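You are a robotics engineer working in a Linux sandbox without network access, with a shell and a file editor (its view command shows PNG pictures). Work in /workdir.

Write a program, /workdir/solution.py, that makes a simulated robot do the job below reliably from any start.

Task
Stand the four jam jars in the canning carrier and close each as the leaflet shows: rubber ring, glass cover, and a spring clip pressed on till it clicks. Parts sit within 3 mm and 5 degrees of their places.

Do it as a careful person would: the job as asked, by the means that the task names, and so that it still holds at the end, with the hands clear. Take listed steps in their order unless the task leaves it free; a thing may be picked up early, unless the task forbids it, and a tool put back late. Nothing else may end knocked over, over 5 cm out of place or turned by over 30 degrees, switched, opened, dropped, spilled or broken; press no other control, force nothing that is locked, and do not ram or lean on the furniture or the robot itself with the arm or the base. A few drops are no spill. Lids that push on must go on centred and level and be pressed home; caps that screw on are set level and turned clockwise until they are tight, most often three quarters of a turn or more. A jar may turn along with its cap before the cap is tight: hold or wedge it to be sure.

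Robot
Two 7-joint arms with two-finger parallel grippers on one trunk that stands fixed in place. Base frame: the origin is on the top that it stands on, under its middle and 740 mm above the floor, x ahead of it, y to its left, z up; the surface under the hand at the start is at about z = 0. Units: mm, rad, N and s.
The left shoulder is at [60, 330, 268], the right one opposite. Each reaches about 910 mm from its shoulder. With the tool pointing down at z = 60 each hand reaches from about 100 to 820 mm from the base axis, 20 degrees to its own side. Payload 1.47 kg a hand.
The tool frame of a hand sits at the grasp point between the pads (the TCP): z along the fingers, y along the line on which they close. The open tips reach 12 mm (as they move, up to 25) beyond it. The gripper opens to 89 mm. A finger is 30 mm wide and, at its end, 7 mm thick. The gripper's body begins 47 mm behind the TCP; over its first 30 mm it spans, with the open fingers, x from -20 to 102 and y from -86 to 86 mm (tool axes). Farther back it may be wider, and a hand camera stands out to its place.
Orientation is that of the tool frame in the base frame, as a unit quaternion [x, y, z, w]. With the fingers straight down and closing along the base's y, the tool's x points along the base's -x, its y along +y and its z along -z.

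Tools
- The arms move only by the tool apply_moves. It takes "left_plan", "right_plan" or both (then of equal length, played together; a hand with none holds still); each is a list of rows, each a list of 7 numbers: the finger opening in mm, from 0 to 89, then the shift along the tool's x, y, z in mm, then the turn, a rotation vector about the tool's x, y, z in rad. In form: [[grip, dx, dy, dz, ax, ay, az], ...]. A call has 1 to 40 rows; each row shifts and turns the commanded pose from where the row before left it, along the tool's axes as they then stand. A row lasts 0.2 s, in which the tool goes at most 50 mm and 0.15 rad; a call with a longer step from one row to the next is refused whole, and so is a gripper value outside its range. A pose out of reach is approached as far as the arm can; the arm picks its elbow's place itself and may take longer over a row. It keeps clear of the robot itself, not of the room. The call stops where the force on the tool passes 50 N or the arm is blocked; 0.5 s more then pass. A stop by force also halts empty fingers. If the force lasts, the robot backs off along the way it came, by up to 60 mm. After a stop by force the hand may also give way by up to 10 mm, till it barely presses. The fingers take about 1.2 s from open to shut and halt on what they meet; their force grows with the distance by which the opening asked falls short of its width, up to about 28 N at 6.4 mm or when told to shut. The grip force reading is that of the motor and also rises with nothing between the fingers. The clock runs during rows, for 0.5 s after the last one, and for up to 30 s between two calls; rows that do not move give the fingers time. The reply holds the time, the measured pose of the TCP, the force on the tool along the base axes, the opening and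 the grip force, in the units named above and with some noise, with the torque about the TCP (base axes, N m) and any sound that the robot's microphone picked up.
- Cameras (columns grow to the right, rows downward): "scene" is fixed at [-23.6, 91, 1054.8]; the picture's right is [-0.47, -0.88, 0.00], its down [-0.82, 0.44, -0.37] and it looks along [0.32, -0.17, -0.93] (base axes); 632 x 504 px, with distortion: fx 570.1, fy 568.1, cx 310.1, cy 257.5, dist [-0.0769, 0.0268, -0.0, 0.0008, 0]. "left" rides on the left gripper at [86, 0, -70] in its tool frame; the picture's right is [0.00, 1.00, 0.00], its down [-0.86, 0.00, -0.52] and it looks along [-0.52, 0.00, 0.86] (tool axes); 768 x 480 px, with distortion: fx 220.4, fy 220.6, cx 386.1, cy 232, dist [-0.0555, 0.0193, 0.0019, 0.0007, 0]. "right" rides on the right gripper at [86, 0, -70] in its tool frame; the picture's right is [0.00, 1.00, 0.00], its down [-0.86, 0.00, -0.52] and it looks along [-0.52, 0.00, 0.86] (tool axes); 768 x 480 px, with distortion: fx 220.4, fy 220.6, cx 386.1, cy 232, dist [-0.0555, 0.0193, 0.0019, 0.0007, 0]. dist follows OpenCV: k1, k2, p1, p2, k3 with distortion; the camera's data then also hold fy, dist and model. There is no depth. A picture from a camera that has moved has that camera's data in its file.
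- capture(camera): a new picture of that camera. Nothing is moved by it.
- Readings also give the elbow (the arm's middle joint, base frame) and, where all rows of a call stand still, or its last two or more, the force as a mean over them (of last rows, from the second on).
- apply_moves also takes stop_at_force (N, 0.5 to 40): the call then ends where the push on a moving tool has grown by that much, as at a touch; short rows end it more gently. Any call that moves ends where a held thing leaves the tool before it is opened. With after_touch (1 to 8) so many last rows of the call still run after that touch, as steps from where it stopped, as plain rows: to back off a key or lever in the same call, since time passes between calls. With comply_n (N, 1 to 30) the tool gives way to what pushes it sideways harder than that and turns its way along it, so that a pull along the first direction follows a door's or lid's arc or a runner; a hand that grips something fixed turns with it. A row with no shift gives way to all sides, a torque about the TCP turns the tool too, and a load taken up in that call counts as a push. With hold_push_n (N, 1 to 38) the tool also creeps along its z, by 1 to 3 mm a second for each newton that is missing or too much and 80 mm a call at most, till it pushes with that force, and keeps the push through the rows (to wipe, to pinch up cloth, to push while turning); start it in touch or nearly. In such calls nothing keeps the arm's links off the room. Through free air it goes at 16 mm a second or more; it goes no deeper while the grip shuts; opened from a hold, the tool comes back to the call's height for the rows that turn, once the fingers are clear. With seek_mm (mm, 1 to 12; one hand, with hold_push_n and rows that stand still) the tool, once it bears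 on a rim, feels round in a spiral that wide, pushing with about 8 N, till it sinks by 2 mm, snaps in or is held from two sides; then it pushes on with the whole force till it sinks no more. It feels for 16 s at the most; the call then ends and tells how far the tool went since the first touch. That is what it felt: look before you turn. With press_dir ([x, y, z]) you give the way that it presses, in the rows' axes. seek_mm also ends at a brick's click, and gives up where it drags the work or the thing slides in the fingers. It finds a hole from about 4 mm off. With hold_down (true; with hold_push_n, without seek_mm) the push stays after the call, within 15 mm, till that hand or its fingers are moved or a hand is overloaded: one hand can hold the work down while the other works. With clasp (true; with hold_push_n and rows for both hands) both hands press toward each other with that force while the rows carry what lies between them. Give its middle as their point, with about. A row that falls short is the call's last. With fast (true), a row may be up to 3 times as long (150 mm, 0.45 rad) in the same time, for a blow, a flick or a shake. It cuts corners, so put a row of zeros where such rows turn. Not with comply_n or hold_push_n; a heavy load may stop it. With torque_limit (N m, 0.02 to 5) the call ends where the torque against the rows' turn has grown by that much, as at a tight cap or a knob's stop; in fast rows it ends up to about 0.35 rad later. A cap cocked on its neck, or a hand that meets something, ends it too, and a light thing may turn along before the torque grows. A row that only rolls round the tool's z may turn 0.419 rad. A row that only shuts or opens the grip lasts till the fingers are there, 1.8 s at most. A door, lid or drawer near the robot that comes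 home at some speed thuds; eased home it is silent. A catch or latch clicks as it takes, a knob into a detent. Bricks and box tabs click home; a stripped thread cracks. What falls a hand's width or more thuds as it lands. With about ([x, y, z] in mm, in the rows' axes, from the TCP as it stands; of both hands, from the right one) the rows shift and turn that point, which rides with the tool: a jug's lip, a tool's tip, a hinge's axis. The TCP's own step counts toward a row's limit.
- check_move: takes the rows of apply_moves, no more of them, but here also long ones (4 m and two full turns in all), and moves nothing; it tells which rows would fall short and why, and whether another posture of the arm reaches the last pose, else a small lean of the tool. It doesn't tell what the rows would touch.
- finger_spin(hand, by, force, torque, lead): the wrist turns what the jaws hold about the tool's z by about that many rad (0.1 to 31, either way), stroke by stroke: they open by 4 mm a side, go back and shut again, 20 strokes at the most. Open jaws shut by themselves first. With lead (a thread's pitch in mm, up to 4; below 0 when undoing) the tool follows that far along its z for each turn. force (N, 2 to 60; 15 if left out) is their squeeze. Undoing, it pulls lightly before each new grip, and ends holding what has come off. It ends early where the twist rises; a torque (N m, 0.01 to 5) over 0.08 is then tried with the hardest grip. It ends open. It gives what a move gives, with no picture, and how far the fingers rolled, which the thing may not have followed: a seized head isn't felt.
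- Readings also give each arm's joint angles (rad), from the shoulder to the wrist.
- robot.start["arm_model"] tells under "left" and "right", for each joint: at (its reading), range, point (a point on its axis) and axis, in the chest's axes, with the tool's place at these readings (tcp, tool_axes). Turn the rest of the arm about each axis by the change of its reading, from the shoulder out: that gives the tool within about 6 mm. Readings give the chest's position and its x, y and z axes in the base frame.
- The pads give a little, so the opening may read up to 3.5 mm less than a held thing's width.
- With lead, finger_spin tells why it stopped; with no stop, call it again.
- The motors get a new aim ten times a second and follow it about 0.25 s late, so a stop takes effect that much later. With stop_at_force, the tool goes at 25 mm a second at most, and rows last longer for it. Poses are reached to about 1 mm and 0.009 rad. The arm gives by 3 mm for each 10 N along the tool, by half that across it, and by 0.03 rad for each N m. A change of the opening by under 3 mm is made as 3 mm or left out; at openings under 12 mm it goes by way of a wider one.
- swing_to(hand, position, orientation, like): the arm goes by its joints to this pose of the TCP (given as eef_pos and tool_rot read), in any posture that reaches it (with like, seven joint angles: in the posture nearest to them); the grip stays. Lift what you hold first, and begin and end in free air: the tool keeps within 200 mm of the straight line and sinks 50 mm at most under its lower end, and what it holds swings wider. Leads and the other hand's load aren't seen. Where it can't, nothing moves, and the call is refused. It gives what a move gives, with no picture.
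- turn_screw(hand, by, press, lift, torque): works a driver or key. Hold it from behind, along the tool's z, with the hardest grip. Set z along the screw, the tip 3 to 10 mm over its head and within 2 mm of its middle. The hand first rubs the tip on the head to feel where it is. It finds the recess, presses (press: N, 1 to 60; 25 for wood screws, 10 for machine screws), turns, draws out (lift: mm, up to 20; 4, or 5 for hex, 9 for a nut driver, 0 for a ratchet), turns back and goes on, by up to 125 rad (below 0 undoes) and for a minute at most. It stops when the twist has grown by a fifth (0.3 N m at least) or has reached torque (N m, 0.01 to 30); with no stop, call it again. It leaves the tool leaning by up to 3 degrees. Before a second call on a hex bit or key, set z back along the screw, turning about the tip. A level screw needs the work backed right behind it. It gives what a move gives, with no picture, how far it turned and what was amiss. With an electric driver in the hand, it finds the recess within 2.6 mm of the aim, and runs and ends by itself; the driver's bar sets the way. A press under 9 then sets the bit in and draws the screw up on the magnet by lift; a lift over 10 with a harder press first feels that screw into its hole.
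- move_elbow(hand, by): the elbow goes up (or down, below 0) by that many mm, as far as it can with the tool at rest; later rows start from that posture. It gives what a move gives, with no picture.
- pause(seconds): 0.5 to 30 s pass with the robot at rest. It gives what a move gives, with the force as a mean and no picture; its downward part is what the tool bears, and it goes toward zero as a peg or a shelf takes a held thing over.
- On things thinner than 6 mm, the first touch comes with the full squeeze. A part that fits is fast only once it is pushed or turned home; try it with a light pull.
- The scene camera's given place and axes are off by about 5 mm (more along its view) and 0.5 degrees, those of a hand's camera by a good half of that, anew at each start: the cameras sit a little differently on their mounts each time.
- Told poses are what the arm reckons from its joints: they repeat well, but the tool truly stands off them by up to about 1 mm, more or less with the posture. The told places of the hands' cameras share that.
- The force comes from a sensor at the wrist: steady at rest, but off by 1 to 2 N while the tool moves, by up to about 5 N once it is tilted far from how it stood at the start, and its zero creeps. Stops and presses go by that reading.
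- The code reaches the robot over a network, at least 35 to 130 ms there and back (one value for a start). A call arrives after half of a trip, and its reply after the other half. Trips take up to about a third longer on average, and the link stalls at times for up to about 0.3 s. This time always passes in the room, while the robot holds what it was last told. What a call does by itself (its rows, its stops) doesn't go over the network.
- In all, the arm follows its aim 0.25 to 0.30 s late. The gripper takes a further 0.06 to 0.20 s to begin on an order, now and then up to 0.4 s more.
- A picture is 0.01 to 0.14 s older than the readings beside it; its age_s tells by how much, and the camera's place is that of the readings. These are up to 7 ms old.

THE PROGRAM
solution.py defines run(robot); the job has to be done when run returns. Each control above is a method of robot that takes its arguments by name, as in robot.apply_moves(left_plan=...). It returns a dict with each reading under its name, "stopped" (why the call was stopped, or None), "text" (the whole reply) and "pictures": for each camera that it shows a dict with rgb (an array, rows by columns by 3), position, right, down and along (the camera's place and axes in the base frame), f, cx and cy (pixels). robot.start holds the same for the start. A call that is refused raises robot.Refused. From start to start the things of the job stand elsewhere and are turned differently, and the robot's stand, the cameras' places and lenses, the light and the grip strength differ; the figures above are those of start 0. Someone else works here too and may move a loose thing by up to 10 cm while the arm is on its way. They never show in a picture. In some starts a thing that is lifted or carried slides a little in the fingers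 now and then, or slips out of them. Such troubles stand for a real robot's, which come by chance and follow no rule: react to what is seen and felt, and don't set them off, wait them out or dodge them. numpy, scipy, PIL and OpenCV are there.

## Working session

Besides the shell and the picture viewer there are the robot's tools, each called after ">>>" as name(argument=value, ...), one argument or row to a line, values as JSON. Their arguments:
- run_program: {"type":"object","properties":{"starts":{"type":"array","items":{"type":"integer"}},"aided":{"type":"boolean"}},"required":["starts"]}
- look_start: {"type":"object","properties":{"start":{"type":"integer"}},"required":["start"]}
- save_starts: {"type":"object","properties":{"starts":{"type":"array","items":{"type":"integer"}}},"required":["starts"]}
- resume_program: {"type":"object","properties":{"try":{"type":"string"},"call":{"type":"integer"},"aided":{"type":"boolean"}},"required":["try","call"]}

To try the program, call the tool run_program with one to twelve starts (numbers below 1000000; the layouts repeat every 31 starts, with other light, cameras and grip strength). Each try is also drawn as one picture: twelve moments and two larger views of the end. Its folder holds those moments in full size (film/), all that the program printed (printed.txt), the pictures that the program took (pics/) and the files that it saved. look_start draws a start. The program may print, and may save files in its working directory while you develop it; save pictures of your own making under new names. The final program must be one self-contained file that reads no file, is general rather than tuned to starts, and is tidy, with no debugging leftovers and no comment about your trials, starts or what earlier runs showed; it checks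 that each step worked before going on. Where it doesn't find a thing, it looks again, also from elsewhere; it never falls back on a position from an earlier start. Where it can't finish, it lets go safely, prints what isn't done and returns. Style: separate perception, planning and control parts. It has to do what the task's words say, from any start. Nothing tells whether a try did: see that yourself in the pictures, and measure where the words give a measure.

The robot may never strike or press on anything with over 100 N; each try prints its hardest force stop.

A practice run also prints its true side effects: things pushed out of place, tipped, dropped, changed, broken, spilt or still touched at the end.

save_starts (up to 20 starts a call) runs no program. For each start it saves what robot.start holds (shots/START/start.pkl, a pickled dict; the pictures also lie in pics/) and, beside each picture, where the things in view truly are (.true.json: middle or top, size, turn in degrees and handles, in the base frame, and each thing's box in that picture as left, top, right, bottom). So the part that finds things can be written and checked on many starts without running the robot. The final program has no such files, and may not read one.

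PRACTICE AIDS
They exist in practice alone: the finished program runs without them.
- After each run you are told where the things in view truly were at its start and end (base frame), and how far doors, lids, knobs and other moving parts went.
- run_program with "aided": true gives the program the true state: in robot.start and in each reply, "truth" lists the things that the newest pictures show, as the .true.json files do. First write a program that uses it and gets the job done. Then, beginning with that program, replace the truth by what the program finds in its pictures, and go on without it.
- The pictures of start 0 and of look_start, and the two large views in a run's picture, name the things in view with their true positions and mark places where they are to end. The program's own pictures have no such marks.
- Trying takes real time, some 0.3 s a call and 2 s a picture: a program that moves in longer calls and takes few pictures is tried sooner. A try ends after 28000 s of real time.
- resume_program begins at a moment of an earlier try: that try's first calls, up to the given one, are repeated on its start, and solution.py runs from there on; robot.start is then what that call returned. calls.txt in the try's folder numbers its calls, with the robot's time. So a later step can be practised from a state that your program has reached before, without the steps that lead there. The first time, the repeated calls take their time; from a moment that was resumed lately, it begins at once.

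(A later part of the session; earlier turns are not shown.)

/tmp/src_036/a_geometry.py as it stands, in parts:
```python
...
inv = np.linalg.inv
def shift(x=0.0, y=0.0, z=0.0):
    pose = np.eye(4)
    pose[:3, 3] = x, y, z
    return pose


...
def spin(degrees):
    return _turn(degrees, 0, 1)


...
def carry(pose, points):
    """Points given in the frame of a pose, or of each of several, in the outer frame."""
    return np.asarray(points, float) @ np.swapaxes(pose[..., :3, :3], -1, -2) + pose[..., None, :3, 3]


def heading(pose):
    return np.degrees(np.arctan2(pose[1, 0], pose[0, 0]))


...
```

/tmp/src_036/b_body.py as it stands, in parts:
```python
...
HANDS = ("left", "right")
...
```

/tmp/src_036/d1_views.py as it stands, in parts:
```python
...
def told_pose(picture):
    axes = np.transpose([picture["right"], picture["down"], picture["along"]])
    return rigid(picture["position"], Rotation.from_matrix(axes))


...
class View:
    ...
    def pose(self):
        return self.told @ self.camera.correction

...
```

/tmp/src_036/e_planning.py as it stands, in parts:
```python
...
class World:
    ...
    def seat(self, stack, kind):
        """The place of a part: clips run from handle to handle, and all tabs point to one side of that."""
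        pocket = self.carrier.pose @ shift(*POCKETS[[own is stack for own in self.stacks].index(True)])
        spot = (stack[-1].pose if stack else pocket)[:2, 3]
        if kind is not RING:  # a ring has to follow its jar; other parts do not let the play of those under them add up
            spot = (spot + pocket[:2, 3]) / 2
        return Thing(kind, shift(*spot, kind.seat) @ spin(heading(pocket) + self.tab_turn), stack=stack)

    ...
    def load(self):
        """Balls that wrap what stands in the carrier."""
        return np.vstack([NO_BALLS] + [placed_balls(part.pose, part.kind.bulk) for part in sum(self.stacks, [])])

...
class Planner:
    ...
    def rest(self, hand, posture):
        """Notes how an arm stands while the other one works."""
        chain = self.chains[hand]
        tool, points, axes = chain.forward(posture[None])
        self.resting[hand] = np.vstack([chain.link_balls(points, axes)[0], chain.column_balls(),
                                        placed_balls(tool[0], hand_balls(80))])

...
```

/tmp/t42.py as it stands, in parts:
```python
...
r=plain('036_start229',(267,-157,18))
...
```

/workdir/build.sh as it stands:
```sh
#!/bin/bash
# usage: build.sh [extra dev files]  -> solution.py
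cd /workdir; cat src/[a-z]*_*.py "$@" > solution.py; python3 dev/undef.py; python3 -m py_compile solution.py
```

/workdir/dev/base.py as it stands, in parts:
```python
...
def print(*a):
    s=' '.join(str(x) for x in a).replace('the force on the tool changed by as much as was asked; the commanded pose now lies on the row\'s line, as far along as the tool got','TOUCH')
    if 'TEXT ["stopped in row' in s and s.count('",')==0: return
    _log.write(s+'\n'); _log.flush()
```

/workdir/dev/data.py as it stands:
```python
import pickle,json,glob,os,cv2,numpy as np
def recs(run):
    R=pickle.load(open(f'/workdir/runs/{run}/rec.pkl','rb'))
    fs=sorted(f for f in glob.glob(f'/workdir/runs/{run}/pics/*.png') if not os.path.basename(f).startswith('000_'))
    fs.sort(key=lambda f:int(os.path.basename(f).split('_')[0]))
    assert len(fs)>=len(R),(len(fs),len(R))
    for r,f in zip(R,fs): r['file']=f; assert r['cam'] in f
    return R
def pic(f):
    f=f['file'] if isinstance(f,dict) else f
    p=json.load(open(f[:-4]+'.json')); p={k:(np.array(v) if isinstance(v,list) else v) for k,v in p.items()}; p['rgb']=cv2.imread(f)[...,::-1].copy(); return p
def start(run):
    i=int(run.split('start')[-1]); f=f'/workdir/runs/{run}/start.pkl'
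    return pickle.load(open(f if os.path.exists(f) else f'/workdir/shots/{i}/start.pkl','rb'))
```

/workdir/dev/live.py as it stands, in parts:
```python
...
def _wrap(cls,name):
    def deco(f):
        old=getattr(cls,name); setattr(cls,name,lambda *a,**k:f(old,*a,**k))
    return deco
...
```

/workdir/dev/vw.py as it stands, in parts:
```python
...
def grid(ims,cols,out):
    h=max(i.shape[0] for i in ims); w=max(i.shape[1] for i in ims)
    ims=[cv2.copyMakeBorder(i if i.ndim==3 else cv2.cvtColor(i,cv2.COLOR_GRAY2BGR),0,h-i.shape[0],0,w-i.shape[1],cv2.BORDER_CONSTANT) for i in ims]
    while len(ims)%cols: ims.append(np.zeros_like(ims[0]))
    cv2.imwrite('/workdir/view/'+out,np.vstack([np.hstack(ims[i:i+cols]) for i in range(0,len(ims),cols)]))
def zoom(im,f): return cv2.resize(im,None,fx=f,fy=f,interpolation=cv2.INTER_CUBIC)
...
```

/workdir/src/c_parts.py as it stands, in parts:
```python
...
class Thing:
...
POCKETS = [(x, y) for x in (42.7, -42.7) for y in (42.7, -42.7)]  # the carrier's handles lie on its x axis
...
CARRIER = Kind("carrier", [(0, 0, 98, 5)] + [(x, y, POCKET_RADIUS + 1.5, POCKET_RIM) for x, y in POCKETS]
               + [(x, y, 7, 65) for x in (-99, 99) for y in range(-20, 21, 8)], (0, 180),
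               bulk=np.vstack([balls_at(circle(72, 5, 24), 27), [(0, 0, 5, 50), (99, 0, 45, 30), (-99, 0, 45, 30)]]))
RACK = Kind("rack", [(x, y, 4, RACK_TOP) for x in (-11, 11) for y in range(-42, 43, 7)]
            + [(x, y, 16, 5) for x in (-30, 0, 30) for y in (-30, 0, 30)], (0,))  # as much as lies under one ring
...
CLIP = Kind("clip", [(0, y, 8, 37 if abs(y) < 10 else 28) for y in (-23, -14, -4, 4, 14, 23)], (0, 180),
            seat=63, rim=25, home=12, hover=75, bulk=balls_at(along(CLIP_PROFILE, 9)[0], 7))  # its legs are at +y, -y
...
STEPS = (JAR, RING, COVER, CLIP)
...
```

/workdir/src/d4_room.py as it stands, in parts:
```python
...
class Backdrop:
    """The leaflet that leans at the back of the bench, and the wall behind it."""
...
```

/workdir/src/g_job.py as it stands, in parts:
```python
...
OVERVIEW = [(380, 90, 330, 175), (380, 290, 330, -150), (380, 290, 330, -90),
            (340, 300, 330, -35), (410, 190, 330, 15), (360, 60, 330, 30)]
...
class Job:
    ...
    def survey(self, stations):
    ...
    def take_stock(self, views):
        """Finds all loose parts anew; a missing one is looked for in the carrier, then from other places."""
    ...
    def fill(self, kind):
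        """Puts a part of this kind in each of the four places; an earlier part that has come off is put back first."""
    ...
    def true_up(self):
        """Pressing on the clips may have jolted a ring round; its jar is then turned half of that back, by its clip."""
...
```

```bash
cd /workdir; cat /tmp/t42.py; cat dev/off.py; cat dev/plain.py; sed -n 1,75p src/d1_views.py; wc -l runs/036_start229/calls.txt; sed -n 1,3p runs/036_start229/calls.txt | cut -c1-250; ls runs/036_start229
```

```text
exec(open('/workdir/dev/off.py').read())
r=plain('036_start229',(267,-157,18))
st=pickle.load(open('/workdir/shots/229/start.pkl','rb'))
w=World(); p=Planner(st,w)
for h in HANDS: p.rest(h,p.parking[h][1])
S=[r.V(n) for n in r.N[:12]]
w.room=find_backdrop(S); print('foot',say(w.room.foot))
w.carrier=Thing(CARRIER,r.carrier)
V=[r.V(n) for n in (845,849,852)]
ov=[r.V(n) for n in r.N if 701<=n<=738]; cl=[r.V(n) for n in r.N if 788<=n<=839]
for name,views in (('ov',ov),('ov+cl',ov+cl)):
    ch=Chart(views,*BENCH)
    for kind,base,mark in MARKS:
        if kind.name=='clip':
            for i,(pose,c) in enumerate(ch.find(mark,20,base)):
                if apart(pose,shift(570,-325))<70:
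                    t=Thing(kind,pose); print(name,[k for k in ('CLIP','LYING_CLIP','UPTURNED_CLIP') if globals()[k] is kind],i,say(pose),round(c,3),'free',p.is_free(t),w.gaps(np.array([[[*t.middle,8,1]]])), fit(nearest_views(views,pose),OUTLINES[kind],pose,(12,12,0,0,0,20))[1])
                    part=t
                    g,s=fit_astray(V,kind,pose); print('   astray',say(g),s, identify(V,t))
pickle.dump((w.room.foot,),open('/tmp/229.pkl','wb'))
exec(open('/workdir/dev/env.py').read())
import json
class Plain:
    "views of a run without hooks"
    def __init__(s,run,cal,carrier):
        s.run=run; s.F={}
        for f in glob.glob(f'/workdir/runs/{run}/pics/*_[lr]*.png'):
            n=int(os.path.basename(f).split('_')[0]); s.F[n if n else os.path.basename(f)[4:-4]]=f
        s.cam={}
        for h in HANDS:
            p=s.pic(h); y,d,al=(np.array(p[k]) for k in ('right','down','along'))
            a=np.arctan2(0.52,0.86); x=-np.cos(a)*d-np.sin(a)*al; z=-np.sin(a)*d+np.cos(a)*al
            tool=rigid(np.array(p['position'])-86*x+70*z,Rotation.from_matrix(np.c_[x,y,z]))
            s.cam[h]=HandCamera(p,tool)
        first=sorted(k for k in s.F if isinstance(k,int))[:12]
        learn_bench_colour([s.V(n) for n in first])
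        s.carrier=shift(*carrier[:2])@spin(carrier[2])
        for ns in cal:
            c=calibrate([s.V(n) for n in ns],s.carrier); print('cal',None if c is None else (c[:2,3],round(heading(c),1)))
            if c is not None: s.carrier=c
    def pic(s,n):
        f=s.F[n]; p=json.load(open(f[:-3]+'json')); p['rgb']=cv2.imread(f)[...,::-1]; return p
    def V(s,n,width=88):
        p=s.pic(n); cam=s.cam['left' if 'left' in s.F[n] else 'right']
        v=View(p,cam,placed_balls(told_pose(p)@inv(cam.mount),hand_balls(width))); v.bgr=p['rgb'][...,::-1].copy(); return v
def say(p): return None if p is None else '(%.1f %.1f %.1f | %.1f tilt %.1f)'%(*p[:3,3],heading(p),np.degrees(np.arccos(min(1,p[2,2]))))
CARRIERS={206:(271,-209,5),207:(271,-4,-18),208:(165,-156,169),209:(167,156,92),210:(223,49,93),211:(269,-35,-5),212:(253,141,147),213:(190,-19,86),214:(331,41,-179),215:(210,52,-9),216:(239,-79,-95),217:(243,-74,-159)}
def plain(run,carrier):
    r=Plain(run,[],carrier); r.N=sorted(k for k in r.F if isinstance(k,int)); r.T={}
    for n in r.N:
        p=json.load(open(r.F[n][:-3]+'json')); r.T[n]=told_pose(p)@inv(r.cam['left' if 'left' in r.F[n] else 'right'].mount)
    for h in HANDS:
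        ns=[n for n in r.N[:26] if h in r.F[n] and abs(r.T[n][2,3]-160)<3][:3]
        c=calibrate([r.V(n) for n in ns],r.carrier)
        if c is not None: r.carrier=c
    return r
"plain.py RUN [from to]: where the hand was at each picture of a run without hooks"
import sys,glob,json,os,numpy as np
F=sorted(glob.glob(f'/workdir/runs/{sys.argv[1]}/pics/*_[lr]*.json'),key=lambda f:int(os.path.basename(f).split('_')[0]))
a,b=(map(int,sys.argv[2:4]) if len(sys.argv)>2 else (0,1e9)); out=[]
for f in F:
    n=int(os.path.basename(f).split('_')[0])
    if a<=n<=b and 'true' not in f:
        p=json.load(open(f)); y=np.array(p['right']); d=np.array(p['down']); al=np.array(p['along'])
        x=-0.86*d-0.52*al; z=-0.52*d+0.86*al; t=np.array(p['position'])-86*x/np.linalg.norm(x)+70*z/np.linalg.norm(z)
        out.append('%d%s(%d,%d,%d)'%(n,os.path.basename(f).split('_')[1][0],*t))
print(' '.join(out))

# ======================================================================================
# Perception
# ======================================================================================

def told_pose(picture):
    axes = np.transpose([picture["right"], picture["down"], picture["along"]])
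    return rigid(picture["position"], Rotation.from_matrix(axes))


def blur(image, sigma):
    return cv2.GaussianBlur(image, (0, 0), sigma)


def lookup(image, pixels):
    """An image's values at pixels given as an array of (column, row)."""
    flat = np.asarray(pixels, np.float32).reshape(-1, 2)
    padded = np.resize(flat, (len(flat) // 1024 + 1, 1024, 2))
    values = cv2.remap(image, padded, None, cv2.INTER_LINEAR, borderMode=cv2.BORDER_REPLICATE)
    return values.reshape(-1, *image.shape[2:])[:len(flat)].reshape(np.shape(pixels)[:-1] + image.shape[2:])


class HandCamera:
    """A hand's camera: its lens, where it is told to sit, and the correction found for that."""
    COARSE = 3

    def __init__(self, picture, tool):
        self.mount = inv(tool) @ told_pose(picture)
        self.correction = np.eye(4)
        self.bench_colour = None
        self.focus = np.array([picture["f"], picture.get("fy", picture["f"])])
        self.middle = np.array([picture["cx"], picture["cy"]])
        self.distortion = np.array(picture.get("dist", np.zeros(5)), float)
        self.size = np.array(picture["rgb"].shape[1::-1])
        pixels = np.stack(np.meshgrid(*(np.arange(0.0, side, self.COARSE) for side in self.size)), -1)
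        self.coarse_rays = self.rays(pixels.reshape(-1, 2)).reshape(*pixels.shape[:2], 3).astype(np.float32)

    def rays(self, pixels):
        flat = cv2.undistortPoints(((pixels - self.middle) / self.focus)[:, None], np.eye(3), self.distortion)[:, 0]
        rays = np.c_[flat, np.ones(len(flat))]
        return rays / np.linalg.norm(rays, axis=1, keepdims=True)

    def pixels(self, points):
        """Where points given in the camera's frame appear."""
        x, y = np.moveaxis(np.clip(points[..., :2] / np.maximum(points[..., 2:], 1), -3, 3), -1, 0)
        k1, k2, p1, p2, k3 = self.distortion
        r2 = x * x + y * y
        scale = 1 + r2 * (k1 + r2 * (k2 + r2 * k3))
        bent = np.stack([x * scale + 2 * p1 * x * y + p2 * (r2 + 2 * x * x),
                         y * scale + 2 * p2 * x * y + p1 * (r2 + 2 * y * y)], -1)
        return bent * self.focus + self.middle


class View:
    """A picture, with the balls of the robot that stand in its way."""

    def __init__(self, picture, camera, in_the_way):
        self.camera, self.told = camera, told_pose(picture)
        self.log = np.log(picture["rgb"].astype(np.float32) + 6)
        self.brightness = self.log.mean(2)
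        self.free_depth = self._depth_of(in_the_way)

    def _depth_of(self, balls):
        centres = carry(inv(self.pose), balls[:, :3]).astype(np.float32)
        radii = (1.1 * balls[:, 3] + 1).astype(np.float32)
        depth = np.full(self.camera.coarse_rays.shape[:2], 1e4, np.float32)
        for centre, radius in zip(centres, radii):
            if centre @ centre > 45 ** 2:
                along = self.camera.coarse_rays @ centre
                np.minimum(depth, along, out=depth, where=(along > 0) & (centre @ centre - along ** 2 < radius ** 2))
        return depth

    def past(self, balls):
        """The same view with these balls in its way as well."""
        view = copy.copy(self)
1489 runs/036_start229/calls.txt
1 4.6 s swing_to
2 5.6 s apply_moves
3 6.6 s apply_moves
calls.txt
film
film.png
pics
printed.txt
solution.py
```

```bash
cd /workdir; python3 dev/plain.py 036_start229 640 860; sed -n 685,705p runs/036_start229/calls.txt; cat runs/036_start229/printed.txt; cat src/d4_room.py
```

```text
641r(156,191,53) 644r(156,191,128) 647r(212,-127,191) 649r(211,-128,154) 688l(490,-312,91) 690l(492,-314,45) 692l(492,-313,26) 701l(380,89,330) 704l(380,289,330) 707l(380,289,331) 710l(340,299,331) 713l(410,189,331) 716l(360,60,331) 722r(379,-89,329) 725r(379,-288,329) 728r(379,-289,329) 731r(339,-298,329) 734r(410,-189,329) 738r(360,-60,329) 742r(315,-576,133) 745r(317,-524,134) 748r(366,-510,133) 751r(362,-790,156) 754r(378,-741,156) 757r(428,-740,157) 762r(337,-175,174) 765r(287,-107,174) 768r(294,-114,174) 771r(229,-60,174) 774r(310,-134,174) 777r(250,-75,174) 780r(356,-215,174) 783r(316,-141,174) 788r(220,-118,219) 791r(329,-29,219) 794r(519,-60,219) 797r(599,-199,219) 800r(519,-329,219) 803r(429,-559,219) 806r(260,-618,219) 809r(260,-619,219) 817l(220,119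,221) 820l(330,29,220) 824l(520,60,220) 827l(600,199,220) 830l(519,329,221) 833l(430,559,221) 836l(260,619,220) 839l(261,620,220) 845r(565,-364,133) 849r(535,-323,133) 852r(565,-281,133) 856r(397,-829,156) 859r(412,-780,156)
685 840.8 s apply_moves
686 840.9 s capture
687 843.2 s swing_to
688 844.2 s apply_moves
689 844.3 s capture
690 855.9 s swing_to
691 858.1 s swing_to
692 859.1 s apply_moves
693 859.2 s capture
694 861.8 s swing_to
695 862.8 s apply_moves
696 862.9 s capture
697 865.3 s swing_to
698 866.3 s apply_moves
699 866.4 s capture
700 875.2 s swing_to
701 876.2 s apply_moves
702 876.3 s capture
703 878.6 s swing_to
704 879.7 s apply_moves
705 879.8 s capture
Not done, because no clip was found that can be brought to its place. Not in place: 1 of the clips.


# ---- the room: what the arms have to keep away from besides the parts

class Fence:
    """Until the room has been seen, the arms keep to about the width that they take up at rest."""
    balls = NO_BALLS

    def __init__(self, resting_balls):
        y, radius = resting_balls[:, 1], resting_balls[:, 3]
        self.left, self.right = max(492, (y + radius).max() + 40), min(-492, (y - radius).min() - 40)

    def gaps(self, balls):
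        return np.minimum(self.left - balls[..., 1], balls[..., 1] - self.right) - balls[..., 3]


class Backdrop:
    """The leaflet that leans at the back of the bench, and the wall behind it."""
    LEAN, HALF_WIDTH, TOP, WALL = np.radians(28.5), 210, 265, 262

    def __init__(self, foot):
        self.foot = foot  # the middle of the leaflet's lower edge, with x toward the wall
        sheet = [(0, y, z) for y in range(6 - self.HALF_WIDTH, self.HALF_WIDTH, 12) for z in range(6, 300, 12)]
        self.balls = placed_balls(foot @ pitch(np.degrees(self.LEAN)), balls_at(sheet, 8))

    def gaps(self, balls):
        x, y, z = np.moveaxis(carry(inv(self.foot), balls[..., :3]), -1, 0)
        before = z * np.sin(self.LEAN) - x * np.cos(self.LEAN)
        leaflet = np.max([before, np.abs(y) - self.HALF_WIDTH, z - self.TOP], 0)
        return np.minimum(leaflet, self.WALL - x) - balls[..., 3]


def keypoints(view):
    """The camera's place, and the ray and the description of each striking spot in the view."""
    image = np.clip(128 + 150 * (view.brightness - blur(view.brightness, 12)), 0, 255).astype(np.uint8)
    open_view = cv2.resize((view.free_depth > 5000).astype(np.uint8), image.shape[::-1])
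    spots, looks = cv2.SIFT_create(1200, contrastThreshold=0.03).detectAndCompute(image, open_view)
    rays = view.camera.rays(np.array([spot.pt for spot in spots])) @ view.pose[:3, :3].T
    return view.pose[:3, 3], rays, looks / np.linalg.norm(looks, axis=1, keepdims=True)


def stereo_points(views):
    """Points in space at which two views show the same spot."""
    points = []
    for (eye, rays, looks), (eye_2, rays_2, looks_2) in itertools.combinations(map(keypoints, views), 2):
        unlike = 1 - looks @ looks_2.T
        partner, least = unlike.argmin(1), np.sort(unlike, 1)[:, :2]
        sure = (least[:, 0] < 0.8 * least[:, 1]) & (unlike.argmin(0)[partner] == np.arange(len(partner)))
        rays, rays_2, base = rays[sure], rays_2[partner[sure]], eye_2 - eye
        across = np.cross(rays, rays_2)
        sine = np.linalg.norm(across, axis=1) + 1e-6
        depth = (np.cross(base, rays_2) * across).sum(1) / sine ** 2
        meet = (sine > 0.14) & (depth > 100) & (depth < 1000) & (np.abs(across @ base) < 10 * sine)
        points.append((eye + depth[:, None] * rays)[meet])
    return np.vstack(points)


def find_backdrop(views):
    """Finds the leaflet as the leaning plane that holds the most points; None if there is none."""
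    points = stereo_points(views)
    points = points[(points[:, 2] > 25) & (points[:, 2] < Backdrop.TOP)]
    best = np.zeros((0, 3)), 0
    for turn in range(-180, 180):
        local = carry(spin(-turn), points)
        local[:, 0] -= local[:, 2] * np.tan(Backdrop.LEAN)
        crowd = ndimage.gaussian_filter1d(np.histogram(local[:, 0], np.arange(0, 1200))[0].astype(float), 6)
        on_plane = local[np.abs(local[:, 0] - crowd.argmax()) < 8]
        if len(on_plane) > len(best[0]):
            best = on_plane, turn
    on_plane, turn = best
    if len(on_plane) < 40:
        return None
    foot = spin(turn) @ shift(np.median(on_plane[:, 0]), np.percentile(on_plane[:, 1], [3, 97]).mean())
    upward, half = np.array([np.sin(Backdrop.LEAN), 0, np.cos(Backdrop.LEAN)]), np.array([0, Backdrop.HALF_WIDTH, 0])
    border = straight_edges([half + 200 * upward, half, -half, 200 * upward - half], ANY_COLOUR, 10,
                            np.cross(upward, (0, 1, 0)))
    return Backdrop(fit(views, border, foot, (24, 60, 0, 0, 0, 4))[0])
```

```bash
cd /workdir; sed -n 664,688p runs/036_start229/calls.txt; grep -c capture runs/036_start229/calls.txt; ls runs/036_start229/pics/*.png | wc -l; python3 - <<'EOF'
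import glob,os
c=[int(l.split()[0]) for l in open('/workdir/runs/036_start229/calls.txt') if 'capture' in l]
p=sorted(int(os.path.basename(f).split('_')[0]) for f in glob.glob('/workdir/runs/036_start229/pics/*.png') if not os.path.basename(f).startswith('000'))
print([(a,b) for a,b in zip(c,p) if 640<b<745])
EOF
```

```text
664 813.5 s apply_moves
665 813.6 s capture
666 815.3 s swing_to
667 816.4 s apply_moves
668 816.5 s capture
669 818.3 s swing_to
670 819.4 s apply_moves
671 821.2 s apply_moves
672 826.0 s swing_to
673 827.0 s apply_moves
674 827.1 s capture
675 829.4 s swing_to
676 830.4 s apply_moves
677 830.5 s capture
678 833.3 s swing_to
679 834.3 s apply_moves
680 834.4 s capture
681 836.4 s swing_to
682 837.4 s apply_moves
683 837.5 s capture
684 839.7 s swing_to
685 840.8 s apply_moves
686 840.9 s capture
687 843.2 s swing_to
688 844.2 s apply_moves
351
354
[(595, 641), (598, 644), (601, 647), (603, 649), (641, 688), (643, 690), (645, 692), (653, 701), (656, 704), (659, 707), (662, 710), (665, 713), (668, 716), (674, 722), (677, 725), (680, 728), (683, 731), (686, 734), (689, 738), (693, 742)]
```

```bash
cd /workdir; sed -n 643,654p runs/036_start229/calls.txt; cat > dev/ex_229.py <<'EOF'

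# ---- resume 229 after the lost clip ----
_S=pickle.load(open('/workdir/dev/s229.pkl','rb'))
class _Start:
    def __init__(s,r):
        s.r=r; s.Refused=r.Refused; s.start=pickle.load(open('/workdir/shots/229/start.pkl','rb')); s.now=r.start
    def __getattr__(s,n): return getattr(s.r,n)
_run2=run
def run(robot): _run2(_Start(robot))
@_wrap(Job,'work')
def _(old,job):
    w,p=job.world,job.planner
    now=SPY.pause(seconds=0.5)
    for h,a in job.arms.items():
        a.reading=now; a.aim=a.station=a.pose; a.opening=a.width; a.camera.correction=_S['corr'][h]; a.camera.bench_colour=_S['bench'][h]
        p.rest(h,a.posture)
    p.working='left'; w.room=Backdrop(_S['foot']); w.carrier=Thing(CARRIER,_S['carrier']); w.tab_turn=_S['tab']
    w.rack=[Thing(RACK,shift(x,y)@spin(0)) for x,y in ((283,-371),(284,-445),(374,-355),(375,-438))]
    w.on_bench+=[np.array(x) for x in _S['on_bench']]
    for i,n in enumerate(_S['stacks']):
        for k in STEPS[:n]: w.stacks[i].append(w.seat(w.stacks[i],k))
    job.losses=[job.arms['left'].pose[:2,3]]; log('LOSS',job.losses)
    job.take_stock(job.survey(OVERVIEW))
    job.fill(CLIP); job.true_up()
EOF
python3 dev/plain.py 036_start229 0 660 | fold -w 200
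```

```text
643 784.7 s capture
644 786.3 s apply_moves
645 786.4 s capture
646 788.2 s apply_moves
647 790.1 s apply_moves
648 791.7 s apply_moves
649 793.1 s apply_moves
650 794.5 s apply_moves
651 800.2 s swing_to
652 801.2 s apply_moves
653 801.3 s capture
654 802.9 s swing_to
0l(371,125,322) 0r(353,-166,344) 7l(379,89,330) 11l(380,289,331) 14l(380,289,331) 18l(340,300,330) 21l(411,190,330) 25l(361,59,330) 33r(379,-88,329) 36r(379,-288,329) 40r(380,-289,329) 43r(339,-298,32
9) 47r(409,-189,329) 50r(360,-59,329) 54r(346,-145,159) 58r(277,-145,159) 61r(289,-77,159) 70l(230,-180,161) 74l(249,-115,160) 77l(311,-146,161) 86r(316,-577,133) 90r(319,-526,133) 93r(367,-510,134) 1
03l(400,346,170) 105l(399,346,104) 107l(399,346,65) 111l(399,346,170) 115l(295,-103,175) 118l(296,-104,104) 142l(295,-104,174) 146l(381,164,170) 148l(381,164,104) 151l(381,164,65) 154l(381,164,170) 15
7l(242,-211,175) 160l(241,-213,103) 182l(241,-212,174) 186l(455,19,170) 189l(456,20,104) 191l(456,20,65) 194l(456,21,170) 197l(213,-130,174) 200l(213,-130,102) 222l(213,-130,174) 226l(163,28,170) 228l
(162,27,104) 231l(162,26,65) 234l(162,26,170) 237l(321,-185,175) 239l(321,-186,104) 264l(321,-186,173) 273r(243,-441,93) 275r(243,-443,50) 277r(243,-442,37) 280r(243,-442,93) 284r(225,-167,150) 286r(2
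24,-168,114) 317r(226,-169,148) 321r(246,-368,94) 323r(245,-369,52) 325r(245,-369,39) 328r(245,-370,94) 331r(306,-138,152) 334r(305,-138,117) 364r(306,-140,151) 368r(330,-352,91) 370r(330,-353,48) 372
r(330,-353,36) 375r(330,-353,91) 378r(334,-225,149) 381r(334,-226,113) 412r(335,-228,147) 416r(334,-434,92) 418r(333,-435,50) 420r(334,-434,38) 423r(334,-435,93) 426r(253,-251,150) 428r(252,-251,114) 
482r(252,-252,150) 486r(269,51,83) 488r(269,50,39) 490r(270,51,24) 494r(270,51,84) 497r(213,-128,160) 499r(213,-127,117) 510r(212,-128,159) 514r(372,13,83) 516r(372,14,40) 518r(372,13,23) 521r(372,13,
84) 525r(294,-101,159) 527r(294,-100,116) 538r(294,-101,158) 543r(484,209,83) 545r(484,210,40) 547r(485,210,24) 550r(485,210,84) 555r(321,-183,160) 557r(321,-183,117) 569r(321,-183,158) 573r(70,160,84
) 575r(69,160,39) 577r(70,160,23) 581r(70,160,84) 585r(239,-209,159) 587r(240,-209,117) 598r(240,-209,158) 608l(508,-202,91) 610l(510,-203,45) 612l(510,-203,26) 615l(510,-203,91) 620l(151,178,105) 628
l(148,173,103) 637r(158,192,127) 639r(157,190,67) 641r(156,191,53) 644r(156,191,128) 647r(212,-127,191) 649r(211,-128,154)
```

```bash
cd /workdir; cat > /tmp/t46.py <<'EOF'
exec(open('/tmp/t42.py').read().split("V=[r.V")[0])
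seats=[(r.carrier@shift(*q))[:2,3] for q in POCKETS]; print(seats,heading(r.carrier))
S=dict(corr={h:r.cam[h].correction for h in HANDS},bench={h:r.cam[h].bench_colour for h in HANDS},foot=w.room.foot,carrier=r.carrier,tab=90,
  stacks=[4 if np.linalg.norm(s-(212,-128))<10 else 3 for s in seats],
  on_bench=[(400,346),(381,164),(455,19),(163,28),(269,51),(372,13),(484,209),(70,160),(510,-203),(492,-313),(284,-445),(375,-438)])
print(S['stacks'],S['bench']); pickle.dump(S,open('/workdir/dev/s229.pkl','wb'))
EOF
python3 /tmp/t46.py; ./build.sh dev/hooks.py dev/live.py dev/ex_229.py
```

```text
foot (586.8 -211.1 0.0 | 0.3 tilt 0.0)
[array([ 294.34, -102.28]), array([ 321.1 , -183.37]), array([ 213.24, -129.04]), array([ 240.  , -210.14])] 18.263006423538634
[3, 3, 4, 3] {'left': array([5.17, 5.06, 4.78], dtype=float32), 'right': array([4.99, 4.82, 4.51], dtype=float32)}
```

>>> resume_program(
  try="036_start229",
  call=650,
  aided=true,
)

```text
start 229: the program ran to its end; ended at 2963 s after 1237 calls; force stops 0; side effects: none; picture: runs/038_start229/film.png
truly, at the start (base frame, mm): canning carrier middle [267.0, -157.0, 33.0], turned 18.0 degrees; fresh jam jar middle [380.0, 165.0, 38.0], turned -14.0 degrees; rubber sealing ring middle [279.0, -371.0, 17.0], turned -89.0 degrees; glass cover middle [70.0, 159.0, 6.0], turned -93.0 degrees; fresh jam jar middle [455.0, 20.0, 38.0], turned -174.0 degrees; rubber sealing ring middle [280.0, -445.0, 17.0], turned -90.0 degrees; glass cover middle [270.0, 50.0, 6.0], turned -27.0 degrees; fresh jam jar middle [399.0, 347.0, 38.0], turned -64.0 degrees; rubber sealing ring middle [370.0, -355.0, 17.0], turned -90.0 degrees; glass cover middle [485.0, 209.0, 6.0], turned -6.0 degrees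; fresh jam jar middle [161.0, 28.0, 38.0], turned 138.0 degrees; rubber sealing ring middle [371.0, -438.0, 17.0], turned -92.0 degrees; glass cover middle [373.0, 12.0, 6.0], turned 89.0 degrees; spring clip middle [114.0, -455.0, 7.0], turned 99.0 degrees; spring clip middle [355.0, -555.0, 7.0], turned 42.0 degrees; spring clip middle [518.0, -199.0, 7.0], turned -66.0 degrees
truly, at the end (base frame, mm): canning carrier middle [267.0, -157.0, 33.0], turned 18.0 degrees; fresh jam jar middle [239.0, -212.0, 43.0], turned -25.0 degrees; rubber sealing ring middle [296.0, -108.0, 75.0], turned 18.0 degrees; glass cover middle [239.0, -211.0, 82.0], turned -75.0 degrees; fresh jam jar middle [212.0, -131.0, 43.0], turned 116.0 degrees; rubber sealing ring middle [214.0, -136.0, 75.0], turned 18.0 degrees; glass cover middle [211.0, -131.0, 82.0], turned -23.0 degrees; fresh jam jar middle [295.0, -103.0, 43.0], turned -101.0 degrees; rubber sealing ring middle [323.0, -190.0, 75.0], turned 18.0 degrees; glass cover middle [321.0, -185.0, 82.0], turned 12.0 degrees; fresh jam jar middle [322.0, -185.0, 43.0], turned 52.0 degrees; rubber sealing ring middle [240.0, -217.0, 75.0], turned 17.0 degrees; glass cover middle [295.0, -103.0, 82.0], turned 107.0 degrees; spring clip middle [322.0, -185.0, 82.0], turned 18.0 degrees; spring clip middle [295.0, -103.0, 82.0], turned -162.0 degrees; spring clip middle [212.0, -131.0, 82.0], turned -162.0 degrees
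Not done, because no clip was found that can be brought to its place. Not in place: 1 of the clips.
```

```bash
cd /workdir; ls runs | tail -4; grep -n "LOSS\|STRAY\|cloud\|RESCUE\|GRASP\|STOCK\|MOVE\|TROUBLE\|EXAM\|Trace\|Error" runs/038_start229/log.txt | cut -c1-260
```

```text
036_start227
036_start228
036_start229
038_start229
2:LOSS [array([ 491.6, -313.2])]
61:EXAM LYING_CLIP [353.0, -554.0] -> LYING_CLIP [355.0, -555.0] z 0.0 lean 0.0
62:STOCK False [('clip', 114, -453, 0, -171), ('clip', 355, -555, 0, 132)] carrier [267.17, -156.21] 18.26 leaflet [586.77, -211.05]
87:   cloud 0.10000000149011612 [227.26, -181.55, 112.75]
88:STRAY clip 23 8 cpu 19.26 none
171:EXAM LYING_CLIP [581.0, -324.0] -> nothing
189:EXAM UPTURNED_CLIP [440.0, -812.0] -> nothing
207:EXAM UPTURNED_CLIP [488.0, -812.0] -> nothing
221:EXAM UPTURNED_CLIP [538.0, -816.0] -> nothing
235:EXAM UPTURNED_CLIP [295.0, -851.0] -> nothing
236:STOCK False [('clip', 115, -453, 0, -171), ('clip', 355, -555, 0, 132)] carrier [267.17, -156.21] 18.26 leaflet [586.77, -211.05]
237:MOVE right clip [343.0, -541.0, 0.0] -> spot [445.0, 90.0, 0.0] tilt 0 w 61 cost 5.96 cpu 26.14
252:GRASP True 62.6
288:MOVE left clip [444.0, 92.0, 0.0] -> spot [160.0, 165.0, 0.0] tilt 55 w 61 cost 3.18 cpu 8.36
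306:GRASP True 61.5
338:MOVE right clip [158.0, 155.0, 0.0] -> seat [294.0, -102.0, 63.0] tilt 0 w 21.6 cost 1.38 cpu 0.07
357:GRASP True 20.7
438:MOVE right clip [97.0, -456.0, 0.0] -> spot [445.0, 270.0, 0.0] tilt 30 w 10.5 cost 10.54 cpu 9.37
454:GRASP True 11.6
483:MOVE right clip [442.0, 271.0, 0.0] -> spot [475.0, -255.0, 0.0] tilt 55 w 61 cost 2.64 cpu 5.03
500:GRASP True 61.5
532:MOVE right clip [477.0, -255.0, 0.0] -> seat [321.0, -183.0, 63.0] tilt 0 w 21.6 cost 0.67 cpu 0.08
547:GRASP True 20.7
624:NOMOVE []
665:STOCK False [] carrier [267.31, -156.32] 18.25 leaflet [586.77, -211.05]
690:   cloud 0.09000000357627869 [198.31, -192.65, 48.63]
691:STRAY clip 110 8 cpu 17.69 none
772:EXAM LYING_CLIP [581.0, -324.0] -> nothing
791:EXAM UPTURNED_CLIP [427.0, -813.0] -> nothing
809:EXAM UPTURNED_CLIP [481.0, -812.0] -> nothing
823:EXAM UPTURNED_CLIP [540.0, -814.0] -> nothing
849:EXAM UPTURNED_CLIP [600.0, -803.0] -> nothing
850:STOCK False [] carrier [267.31, -156.32] 18.25 leaflet [586.77, -211.05]
851:NOMOVE []
876:   cloud 0.25 [581.85, -301.06, 21.77]
877:STRAY clip 149 8 cpu 14.22 [565.22, -307.64, 17.02] lean 104.88 truth ([322.0, -185.0, 82.0], 0)
878:RESCUE right w 61 lean 1.38 cost 3.17 cpu 1.39
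889:GRASP True 63.2
893:TROUBLE a clip slipped out of the fingers
958:EXAM LYING_CLIP [194.0, -690.0] -> nothing
959:STOCK False [] carrier [267.31, -156.32] 18.25 leaflet [586.77, -211.05]
985:   cloud 0.23000000417232513 [312.46, -88.73, 12.99]
986:STRAY clip 172 8 cpu 19.89 [326.27, -76.71, 15.67] lean 81.69 truth ([295.0, -103.0, 82.0], 0)
987:RESCUE right w 21.6 lean 6.76 cost 5.06 cpu 1.86
997:TROUBLE the hand met something on its way down
1045:STOCK False [] carrier [267.31, -156.32] 18.25 leaflet [586.77, -211.05]
1070:   cloud 0.17000000178813934 [312.61, -89.49, 11.29]
1071:STRAY clip 192 8 cpu 19.03 [326.12, -77.39, 14.93] lean 78.65 truth ([295.0, -103.0, 82.0], 0)
1072:RESCUE left w 21.6 lean 4.59 cost 7.53 cpu 1.81
1082:TROUBLE the hand met something on its way down
1130:STOCK False [] carrier [267.31, -156.32] 18.25 leaflet [586.77, -211.05]
1155:   cloud 0.23999999463558197 [312.22, -88.89, 11.89]
1156:STRAY clip 212 8 cpu 17.41 [325.75, -76.67, 15.05] lean 80.18 truth ([295.0, -103.0, 82.0], 0)
1157:RESCUE left w 21.6 lean 5.36 cost 5.63 cpu 1.83
1170:TROUBLE the hand met something on its way down
1218:STOCK False [] carrier [267.31, -156.32] 18.25 leaflet [586.77, -211.05]
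1243:   cloud 0.23999999463558197 [312.07, -89.1, 12.49]
1244:STRAY clip 232 8 cpu 22.3 [325.52, -76.64, 15.0] lean 82.19 truth ([295.0, -103.0, 82.0], 0)
1245:RESCUE right w 21.6 lean 22.21 cost 9.38 cpu 1.8
1256:GRASP False 9.5
1375:EXAM UPTURNED_CLIP [295.0, -851.0] -> nothing
1393:EXAM UPTURNED_CLIP [389.0, -814.0] -> nothing
1407:EXAM CLIP [562.0, -797.0] -> nothing
1425:EXAM CLIP [531.0, 527.0] -> nothing
1448:EXAM UPTURNED_CLIP [249.0, -851.0] -> nothing
1449:STOCK False [] carrier [267.31, -156.32] 18.25 leaflet [586.77, -211.05]
1450:NOMOVE []
1475:   cloud 0.009999999776482582 [602.35, -415.2, 95.85]
1476:STRAY clip 283 8 cpu 19.98 none
1517:STOCK False [] carrier [267.31, -156.32] 18.25 leaflet [586.77, -211.05]
1542:   cloud 0.15000000596046448 [308.86, -88.98, 11.41]
1543:STRAY clip 303 8 cpu 16.05 none
1624:EXAM LYING_CLIP [719.0, -793.0] -> nothing
1642:EXAM LYING_CLIP [171.0, -827.0] -> nothing
1660:EXAM LYING_CLIP [123.0, -830.0] -> nothing
1686:EXAM LYING_CLIP [674.0, -813.0] -> nothing
1705:EXAM LYING_CLIP [-32.0, 693.0] -> nothing
1706:STOCK False [] carrier [267.31, -156.32] 18.25 leaflet [586.77, -211.05]
1707:NOMOVE []
1708:TROUBLE no clip was found that can be brought to its place
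```

```bash
cd /workdir; sed -n 876,902p runs/038_start229/log.txt | cut -c1-240; sed -n 986,1002p runs/038_start229/log.txt | cut -c1-240;  sed -n 1072,1086p runs/038_start229/log.txt | cut -c1-240; sed -n 1245,1262p runs/038_start229/log.txt | cut -c1-240
```

```text
   cloud 0.25 [581.85, -301.06, 21.77]
STRAY clip 149 8 cpu 14.22 [565.22, -307.64, 17.02] lean 104.88 truth ([322.0, -185.0, 82.0], 0)
RESCUE right w 61 lean 1.38 cost 3.17 cpu 1.39
563 apply r [496.8, -322.1, 175.0] F [0.0, 0.3, 0.9] w 71.1 0.1 t 1754.0 1973   
564 swing r [554.7, -310.3, 145.6] F [-0.4, 0.1, 0.8] w 71.1 0.0 t 1756.7 1975 dq 0.04 q [0.065, 0.185, -0.033, 2.061, 0.031, 0.906, 2.929]  
565 apply r [554.6, -310.5, 145.9] F [-0.3, 0.3, 0.6] w 71.1 0.0 t 1757.7 1975   
566 apply r [555.3, -311.2, 181.0] F [-0.2, 0.4, 0.8] w 71.1 0.1 t 1759.9 1977   
      aim [0.7, 0.2, 0.3] 0.29
567 apply r [554.1, -310.9, 63.4] F [-0.1, 0.5, 0.7] w 71.1 0.1 t 1765.3 1981   
      aim [-0.5, 0.5, 0.9] 0.26
568 apply r [553.4, -310.9, 27.8] F [-0.1, 0.4, 0.8] w 71.1 0.0 t 1767.5 1982   
      aim [-0.8, -0.3, 0.3] 0.26
569 apply r [553.8, -310.5, 28.7] F [-0.3, 0.7, 1.9] w 63.2 28.3 t 1769.0 1984   
GRASP True 63.2
570 apply r [553.9, -310.4, 145.7] F [-0.3, 0.2, 0.6] w 63.2 28.2 t 1774.4 1990   
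      aim [-0.3, 0.2, -0.0] 0.26
571 swing r [469.1, -91.8, 138.8] F [-3.0, 4.8, 1.2] w 49.3 0.0 t 1776.9 1993 dq 1.56 q [0.508, 0.127, 0.014, 2.157, 0.017, 0.862, 1.573] STOP stopped (right hand): the held thing left the tool; the commanded pose is now the measured one th
TROUBLE a clip slipped out of the fingers
572 apply r [472.8, -98.7, 138.6] F [-0.1, 0.2, 0.6] w 71.1 0.1 t 1778.3 1995   
573 apply r [472.9, -98.7, 138.7] F [-0.2, 0.2, 0.7] w 71.1 0.1 t 1779.2 1995   
      aim [3.8, -6.9, -0.1] 1.27
574 apply r [473.8, -99.3, 173.4] F [-0.5, 0.2, 0.5] w 71.1 0.0 t 1780.2 1996   
      aim [4.3, -7.2, -0.4] 1.27
575 apply r [473.5, -99.3, 174.1] F [-0.1, 0.2, 0.8] w 71.1 0.0 t 1781.0 1997   
      aim [4.0, -7.2, 0.3] 1.27
576 apply r [473.5, -99.3, 174.1] F [0.0, 0.3, 0.6] w 88.4 0.1 t 1782.4 1997   
577 swing r [380.3, -90.0, 330.3] F [-0.1, 0.4, 0.5] w 88.4 0.0 t 1787.9 2002 dq 0.05 q [0.691, -0.272, -0.042, 2.03, -0.01, 1.379, -2.58]  
STRAY clip 172 8 cpu 19.89 [326.27, -76.71, 15.67] lean 81.69 truth ([295.0, -103.0, 82.0], 0)
RESCUE right w 21.6 lean 6.76 cost 5.06 cpu 1.86
654 apply r [316.3, -142.9, 175.0] F [0.1, 0.2, 0.5] w 31.3 0.0 t 1924.4 2147   
655 swing r [345.8, -59.8, 162.2] F [0.1, 0.0, 0.7] w 31.3 0.0 t 1926.7 2148 dq 0.05 q [0.799, -0.08, -0.051, 2.309, 0.016, 1.033, 0.024]  
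656 apply r [345.8, -59.8, 162.2] F [0.2, 0.2, 0.7] w 31.3 0.0 t 1927.7 2149   
657 apply r [349.5, -57.6, 197.6] F [0.0, 0.3, 0.5] w 31.3 0.0 t 1930.1 2150   
      aim [0.3, 0.3, 0.3] 0.32
658 apply r [350.4, -57.6, 69.1] F [0.1, 0.3, 0.6] w 31.3 0.1 t 1935.9 2154   
      aim [1.2, 0.3, -1.1] 0.36
659 apply r [348.2, -59.1, 38.9] F [0.6, 0.3, 2.0] w 31.6 0.5 t 1938.4 2156  STOP stopped in row 8 (right hand): the force on the tool changed by as much as was asked; the commanded pose now lies on the 
660 apply r [347.6, -59.4, 39.5] F [0.4, 0.4, 1.3] w 31.6 0.4 t 1939.6 2160  STOP stopped in row 1 (right hand): the force on the tool changed by as much as was asked; the commanded pose now lies on the 
TROUBLE the hand met something on its way down
661 apply r [347.6, -59.5, 39.5] F [0.4, 0.6, 1.5] w 31.3 0.1 t 1940.6 2162   
662 apply r [347.6, -59.5, 39.5] F [0.5, 0.6, 1.5] w 31.3 0.1 t 1941.5 2164   
      aim [0.0, -0.1, 0.0] 0.0
663 apply r [350.5, -57.3, 74.1] F [-0.1, 0.2, 0.4] w 31.3 0.0 t 1942.5 2166   
      aim [-0.5, -0.1, -0.2] 0.11
RESCUE left w 21.6 lean 4.59 cost 7.53 cpu 1.81
729 apply l [317.6, -178.5, 174.5] F [-1.0, 0.0, 0.6] w 31.3 0.1 t 2059.6 2279   
730 swing l [344.5, -61.7, 164.7] F [-0.8, 0.4, 0.7] w 31.3 0.1 t 2063.7 2282 dq 0.03 q [0.885, 0.147, 0.031, 2.046, 0.075, 0.995, 1.616]  
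731 apply l [344.6, -61.7, 164.6] F [-0.8, 0.4, 0.7] w 31.3 0.1 t 2064.7 2282   
732 apply l [347.4, -61.4, 199.7] F [-0.8, 0.2, 0.5] w 31.3 0.0 t 2067.0 2284   
      aim [-0.3, 0.0, 0.0] 0.07
733 apply l [346.9, -61.0, 72.0] F [-0.8, 0.6, 0.7] w 31.3 0.0 t 2072.8 2287   
      aim [-0.8, 0.4, 1.1] 0.15
734 apply l [345.0, -61.3, 41.5] F [-0.4, 0.7, 1.8] w 31.3 0.3 t 2075.3 2290  STOP stopped in row 8 (left hand): the force on the tool changed by as much as was asked; the commanded pose now lies on the  
735 apply l [345.6, -61.1, 41.1] F [-0.5, 1.7, 3.0] w 31.3 0.1 t 2076.5 2293  STOP stopped in row 2 (left hand): the force on the tool changed by as much as was asked; the commanded pose now lies on the  
TROUBLE the hand met something on its way down
736 apply l [344.8, -61.1, 41.8] F [0.1, -0.3, 1.9] w 31.6 0.4 t 2077.5 2295   
737 apply l [344.8, -61.0, 41.7] F [0.0, -0.2, 1.9] w 31.6 0.3 t 2078.3 2297   
      aim [-0.8, 0.1, 0.6] 0.58
738 apply l [346.9, -60.8, 75.5] F [-0.9, 0.5, 0.4] w 31.3 0.0 t 2079.3 2299   
RESCUE right w 21.6 lean 22.21 cost 9.38 cpu 1.8
882 apply r [316.1, -143.0, 174.7] F [0.4, 0.4, 0.5] w 31.6 0.1 t 2343.6 2580   
883 swing r [347.7, -55.8, 157.9] F [0.1, 0.5, 0.4] w 31.6 0.0 t 2345.9 2582 dq 0.01 q [0.74, 0.155, 0.012, 2.032, 0.016, 1.347, -0.009]  
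884 apply r [347.6, -56.0, 158.2] F [0.2, 0.2, 0.6] w 31.6 0.0 t 2346.9 2583   
885 apply r [357.8, -48.3, 191.5] F [0.4, 0.4, 0.6] w 31.6 0.1 t 2349.2 2585   
      aim [0.1, -0.4, 0.8] 0.31
886 apply r [358.5, -47.0, 64.0] F [0.2, 0.4, 0.4] w 31.6 0.0 t 2355.0 2589   
      aim [0.8, 0.9, 0.8] 0.39
887 apply r [349.4, -55.6, 31.9] F [1.0, 0.9, 1.6] w 31.6 0.3 t 2357.0 2592   
      aim [1.8, 0.9, 1.1] 0.31
888 apply r [350.5, -55.1, 33.6] F [1.8, 0.1, 5.1] w 9.5 1.0 t 2358.7 2597   
GRASP False 9.5
889 apply r [350.6, -55.2, 33.7] F [0.4, 0.3, 0.4] w 31.3 0.1 t 2360.5 2600   
890 apply r [350.6, -55.2, 33.7] F [0.3, 0.3, 0.5] w 31.3 0.0 t 2361.3 2601   
      aim [3.0, 1.3, 2.9] 0.39
891 apply r [358.7, -47.1, 63.9] F [0.1, 0.4, 0.1] w 31.3 0.0 t 2362.4 2602   
      aim [1.0, 0.8, 0.7] 0.34
892 apply r [358.9, -46.9, 151.2] F [0.0, 0.1, 0.5] w 31.3 0.1 t 2364.2 2603   
```

View /workdir/runs/038_start229/film.png

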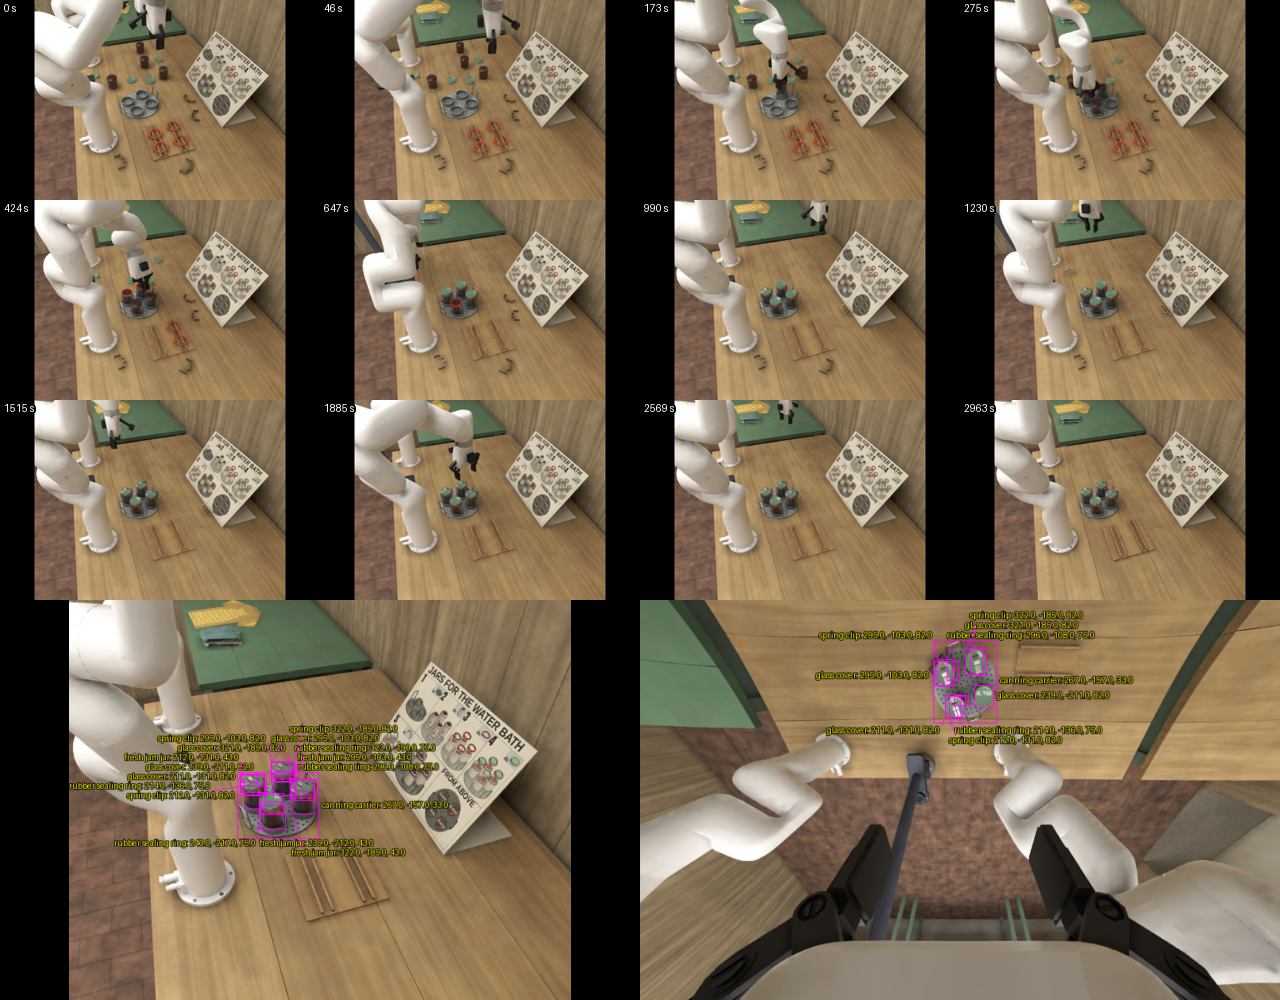

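```bash
cd /workdir; cat dev/env.py; cat > /tmp/t47.py <<'EOF'
import sys
exec(open('/workdir/dev/env.py').read())
import json
fs=sorted((f for f in glob.glob('/workdir/runs/038_start229/pics/*_[lr]*.png') if not os.path.basename(f).startswith('000')),key=lambda f:int(os.path.basename(f).split('_')[0]))
R=pickle.load(open('/workdir/runs/038_start229/rec.pkl','rb')); print(len(fs),len(R)); fs=fs[-len(R):]
ims=[]
for n in (172,232):
  for f in fs[n-8:n]:
    p=json.load(open(f[:-3]+'json')); im=cv2.imread(f); T=told_pose(p); q=carry(inv(T),[(326,-77,15)])[0]; c=q[:2]/q[2]*p['f']+[p['cx'],p['cy']]
    z=zoom(cv2.getRectSubPix(im,(110,110),tuple(map(float,c))),3); ims.append((255*(z/255.)**0.7).astype(np.uint8))
grid(ims,4,'a.png')
EOF
python3 /tmp/t47.py
```

```text
import os,glob,time,sys
os.chdir('/tmp'); sys.path[:0]=['/workdir/dev','/workdir']
from vw import grid,zoom
from data import *
exec(''.join(open(f).read() for f in sorted(glob.glob('/workdir/src/[a-z]*_*.py'))))
exec(open('/workdir/dev/hooks.py').read())
DEBUG=False
np.set_printoptions(precision=2,suppress=True,linewidth=170)
class Run:
    def __init__(s,run):
        s.name=run; s.R=recs(run); s.start=start(run); s.w=World(); s.p=Planner(s.start,s.w)
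        for h in HANDS: s.p.rest(h,s.p.parking[h][1])
        s.cam={h:HandCamera(pic(f'/workdir/runs/{run}/pics/000_{h}.png'),s.tool(s.start,h)) for h in HANDS}
        f=f'/workdir/runs/{run}/cal.pkl'
        if os.path.exists(f):
            for h,c in pickle.load(open(f,'rb')).items(): s.cam[h].correction=c
    def tool(s,st,h): return rigid(st[h+'_eef_pos'],Rotation.from_quat(st[h+'_tool_rot']))
    def view(s,r):
        h=r['cam']; st=r['state']; p=pic(r); v=View(p,s.cam[h],s.p.robot_balls(h,np.array(st[h+'_joint angles']),s.tool(st,h),st[h+'_grip_width'])); v.rec=r; v.bgr=p['rgb'][...,::-1].copy(); return v
    def views(s,tag,h=None): return [s.view(r) for r in s.R if r['tag'].startswith(tag) and h in (None,r['cam'])]
    def truth(s,tag='survey'):
        d={}
        for r in s.R:
            if r['tag'].startswith(tag):
                for t in r['truth'] or []: d[(t['name'],tuple(t['centre']))]=t
        return [t for t in map(from_truth,d.values()) if t]
def runs(pat): return [os.path.basename(r) for r in sorted(glob.glob('/workdir/runs/'+pat))]
def overlay(v,outline,pose,f=3,half=60,col=(0,255,0)):
    g=Gauge(v,outline,pose,0.0001); P=v.project(carry(pose,g.inner)); c=v.project(carry(pose,outline[:,:3])).mean(0).round()
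    im=zoom(cv2.getRectSubPix(v.bgr,(2*half+1,2*half+1),tuple(map(float,c))),f)
    for p in ((P-c+half+0.5)*f-0.5): cv2.circle(im,(int(p[0]*16),int(p[1]*16)),10,col,-1,cv2.LINE_AA,4)
    return im
def old(r,n):
    a,b=n.split('/'); L=pickle.load(open(f'/workdir/runs/{a}_start0/{b}.pkl','rb')); h=list(L['pictures'])[0]; p=L['pictures'][h]
    tool=told_pose(p)@inv(r.cam[h].mount); v=View(p,r.cam[h],placed_balls(tool,hand_balls(L.get(h+'_grip_width',60)))); v.bgr=p['rgb'][...,::-1].copy(); v.truth=L.get('truth'); return v
334 334
```

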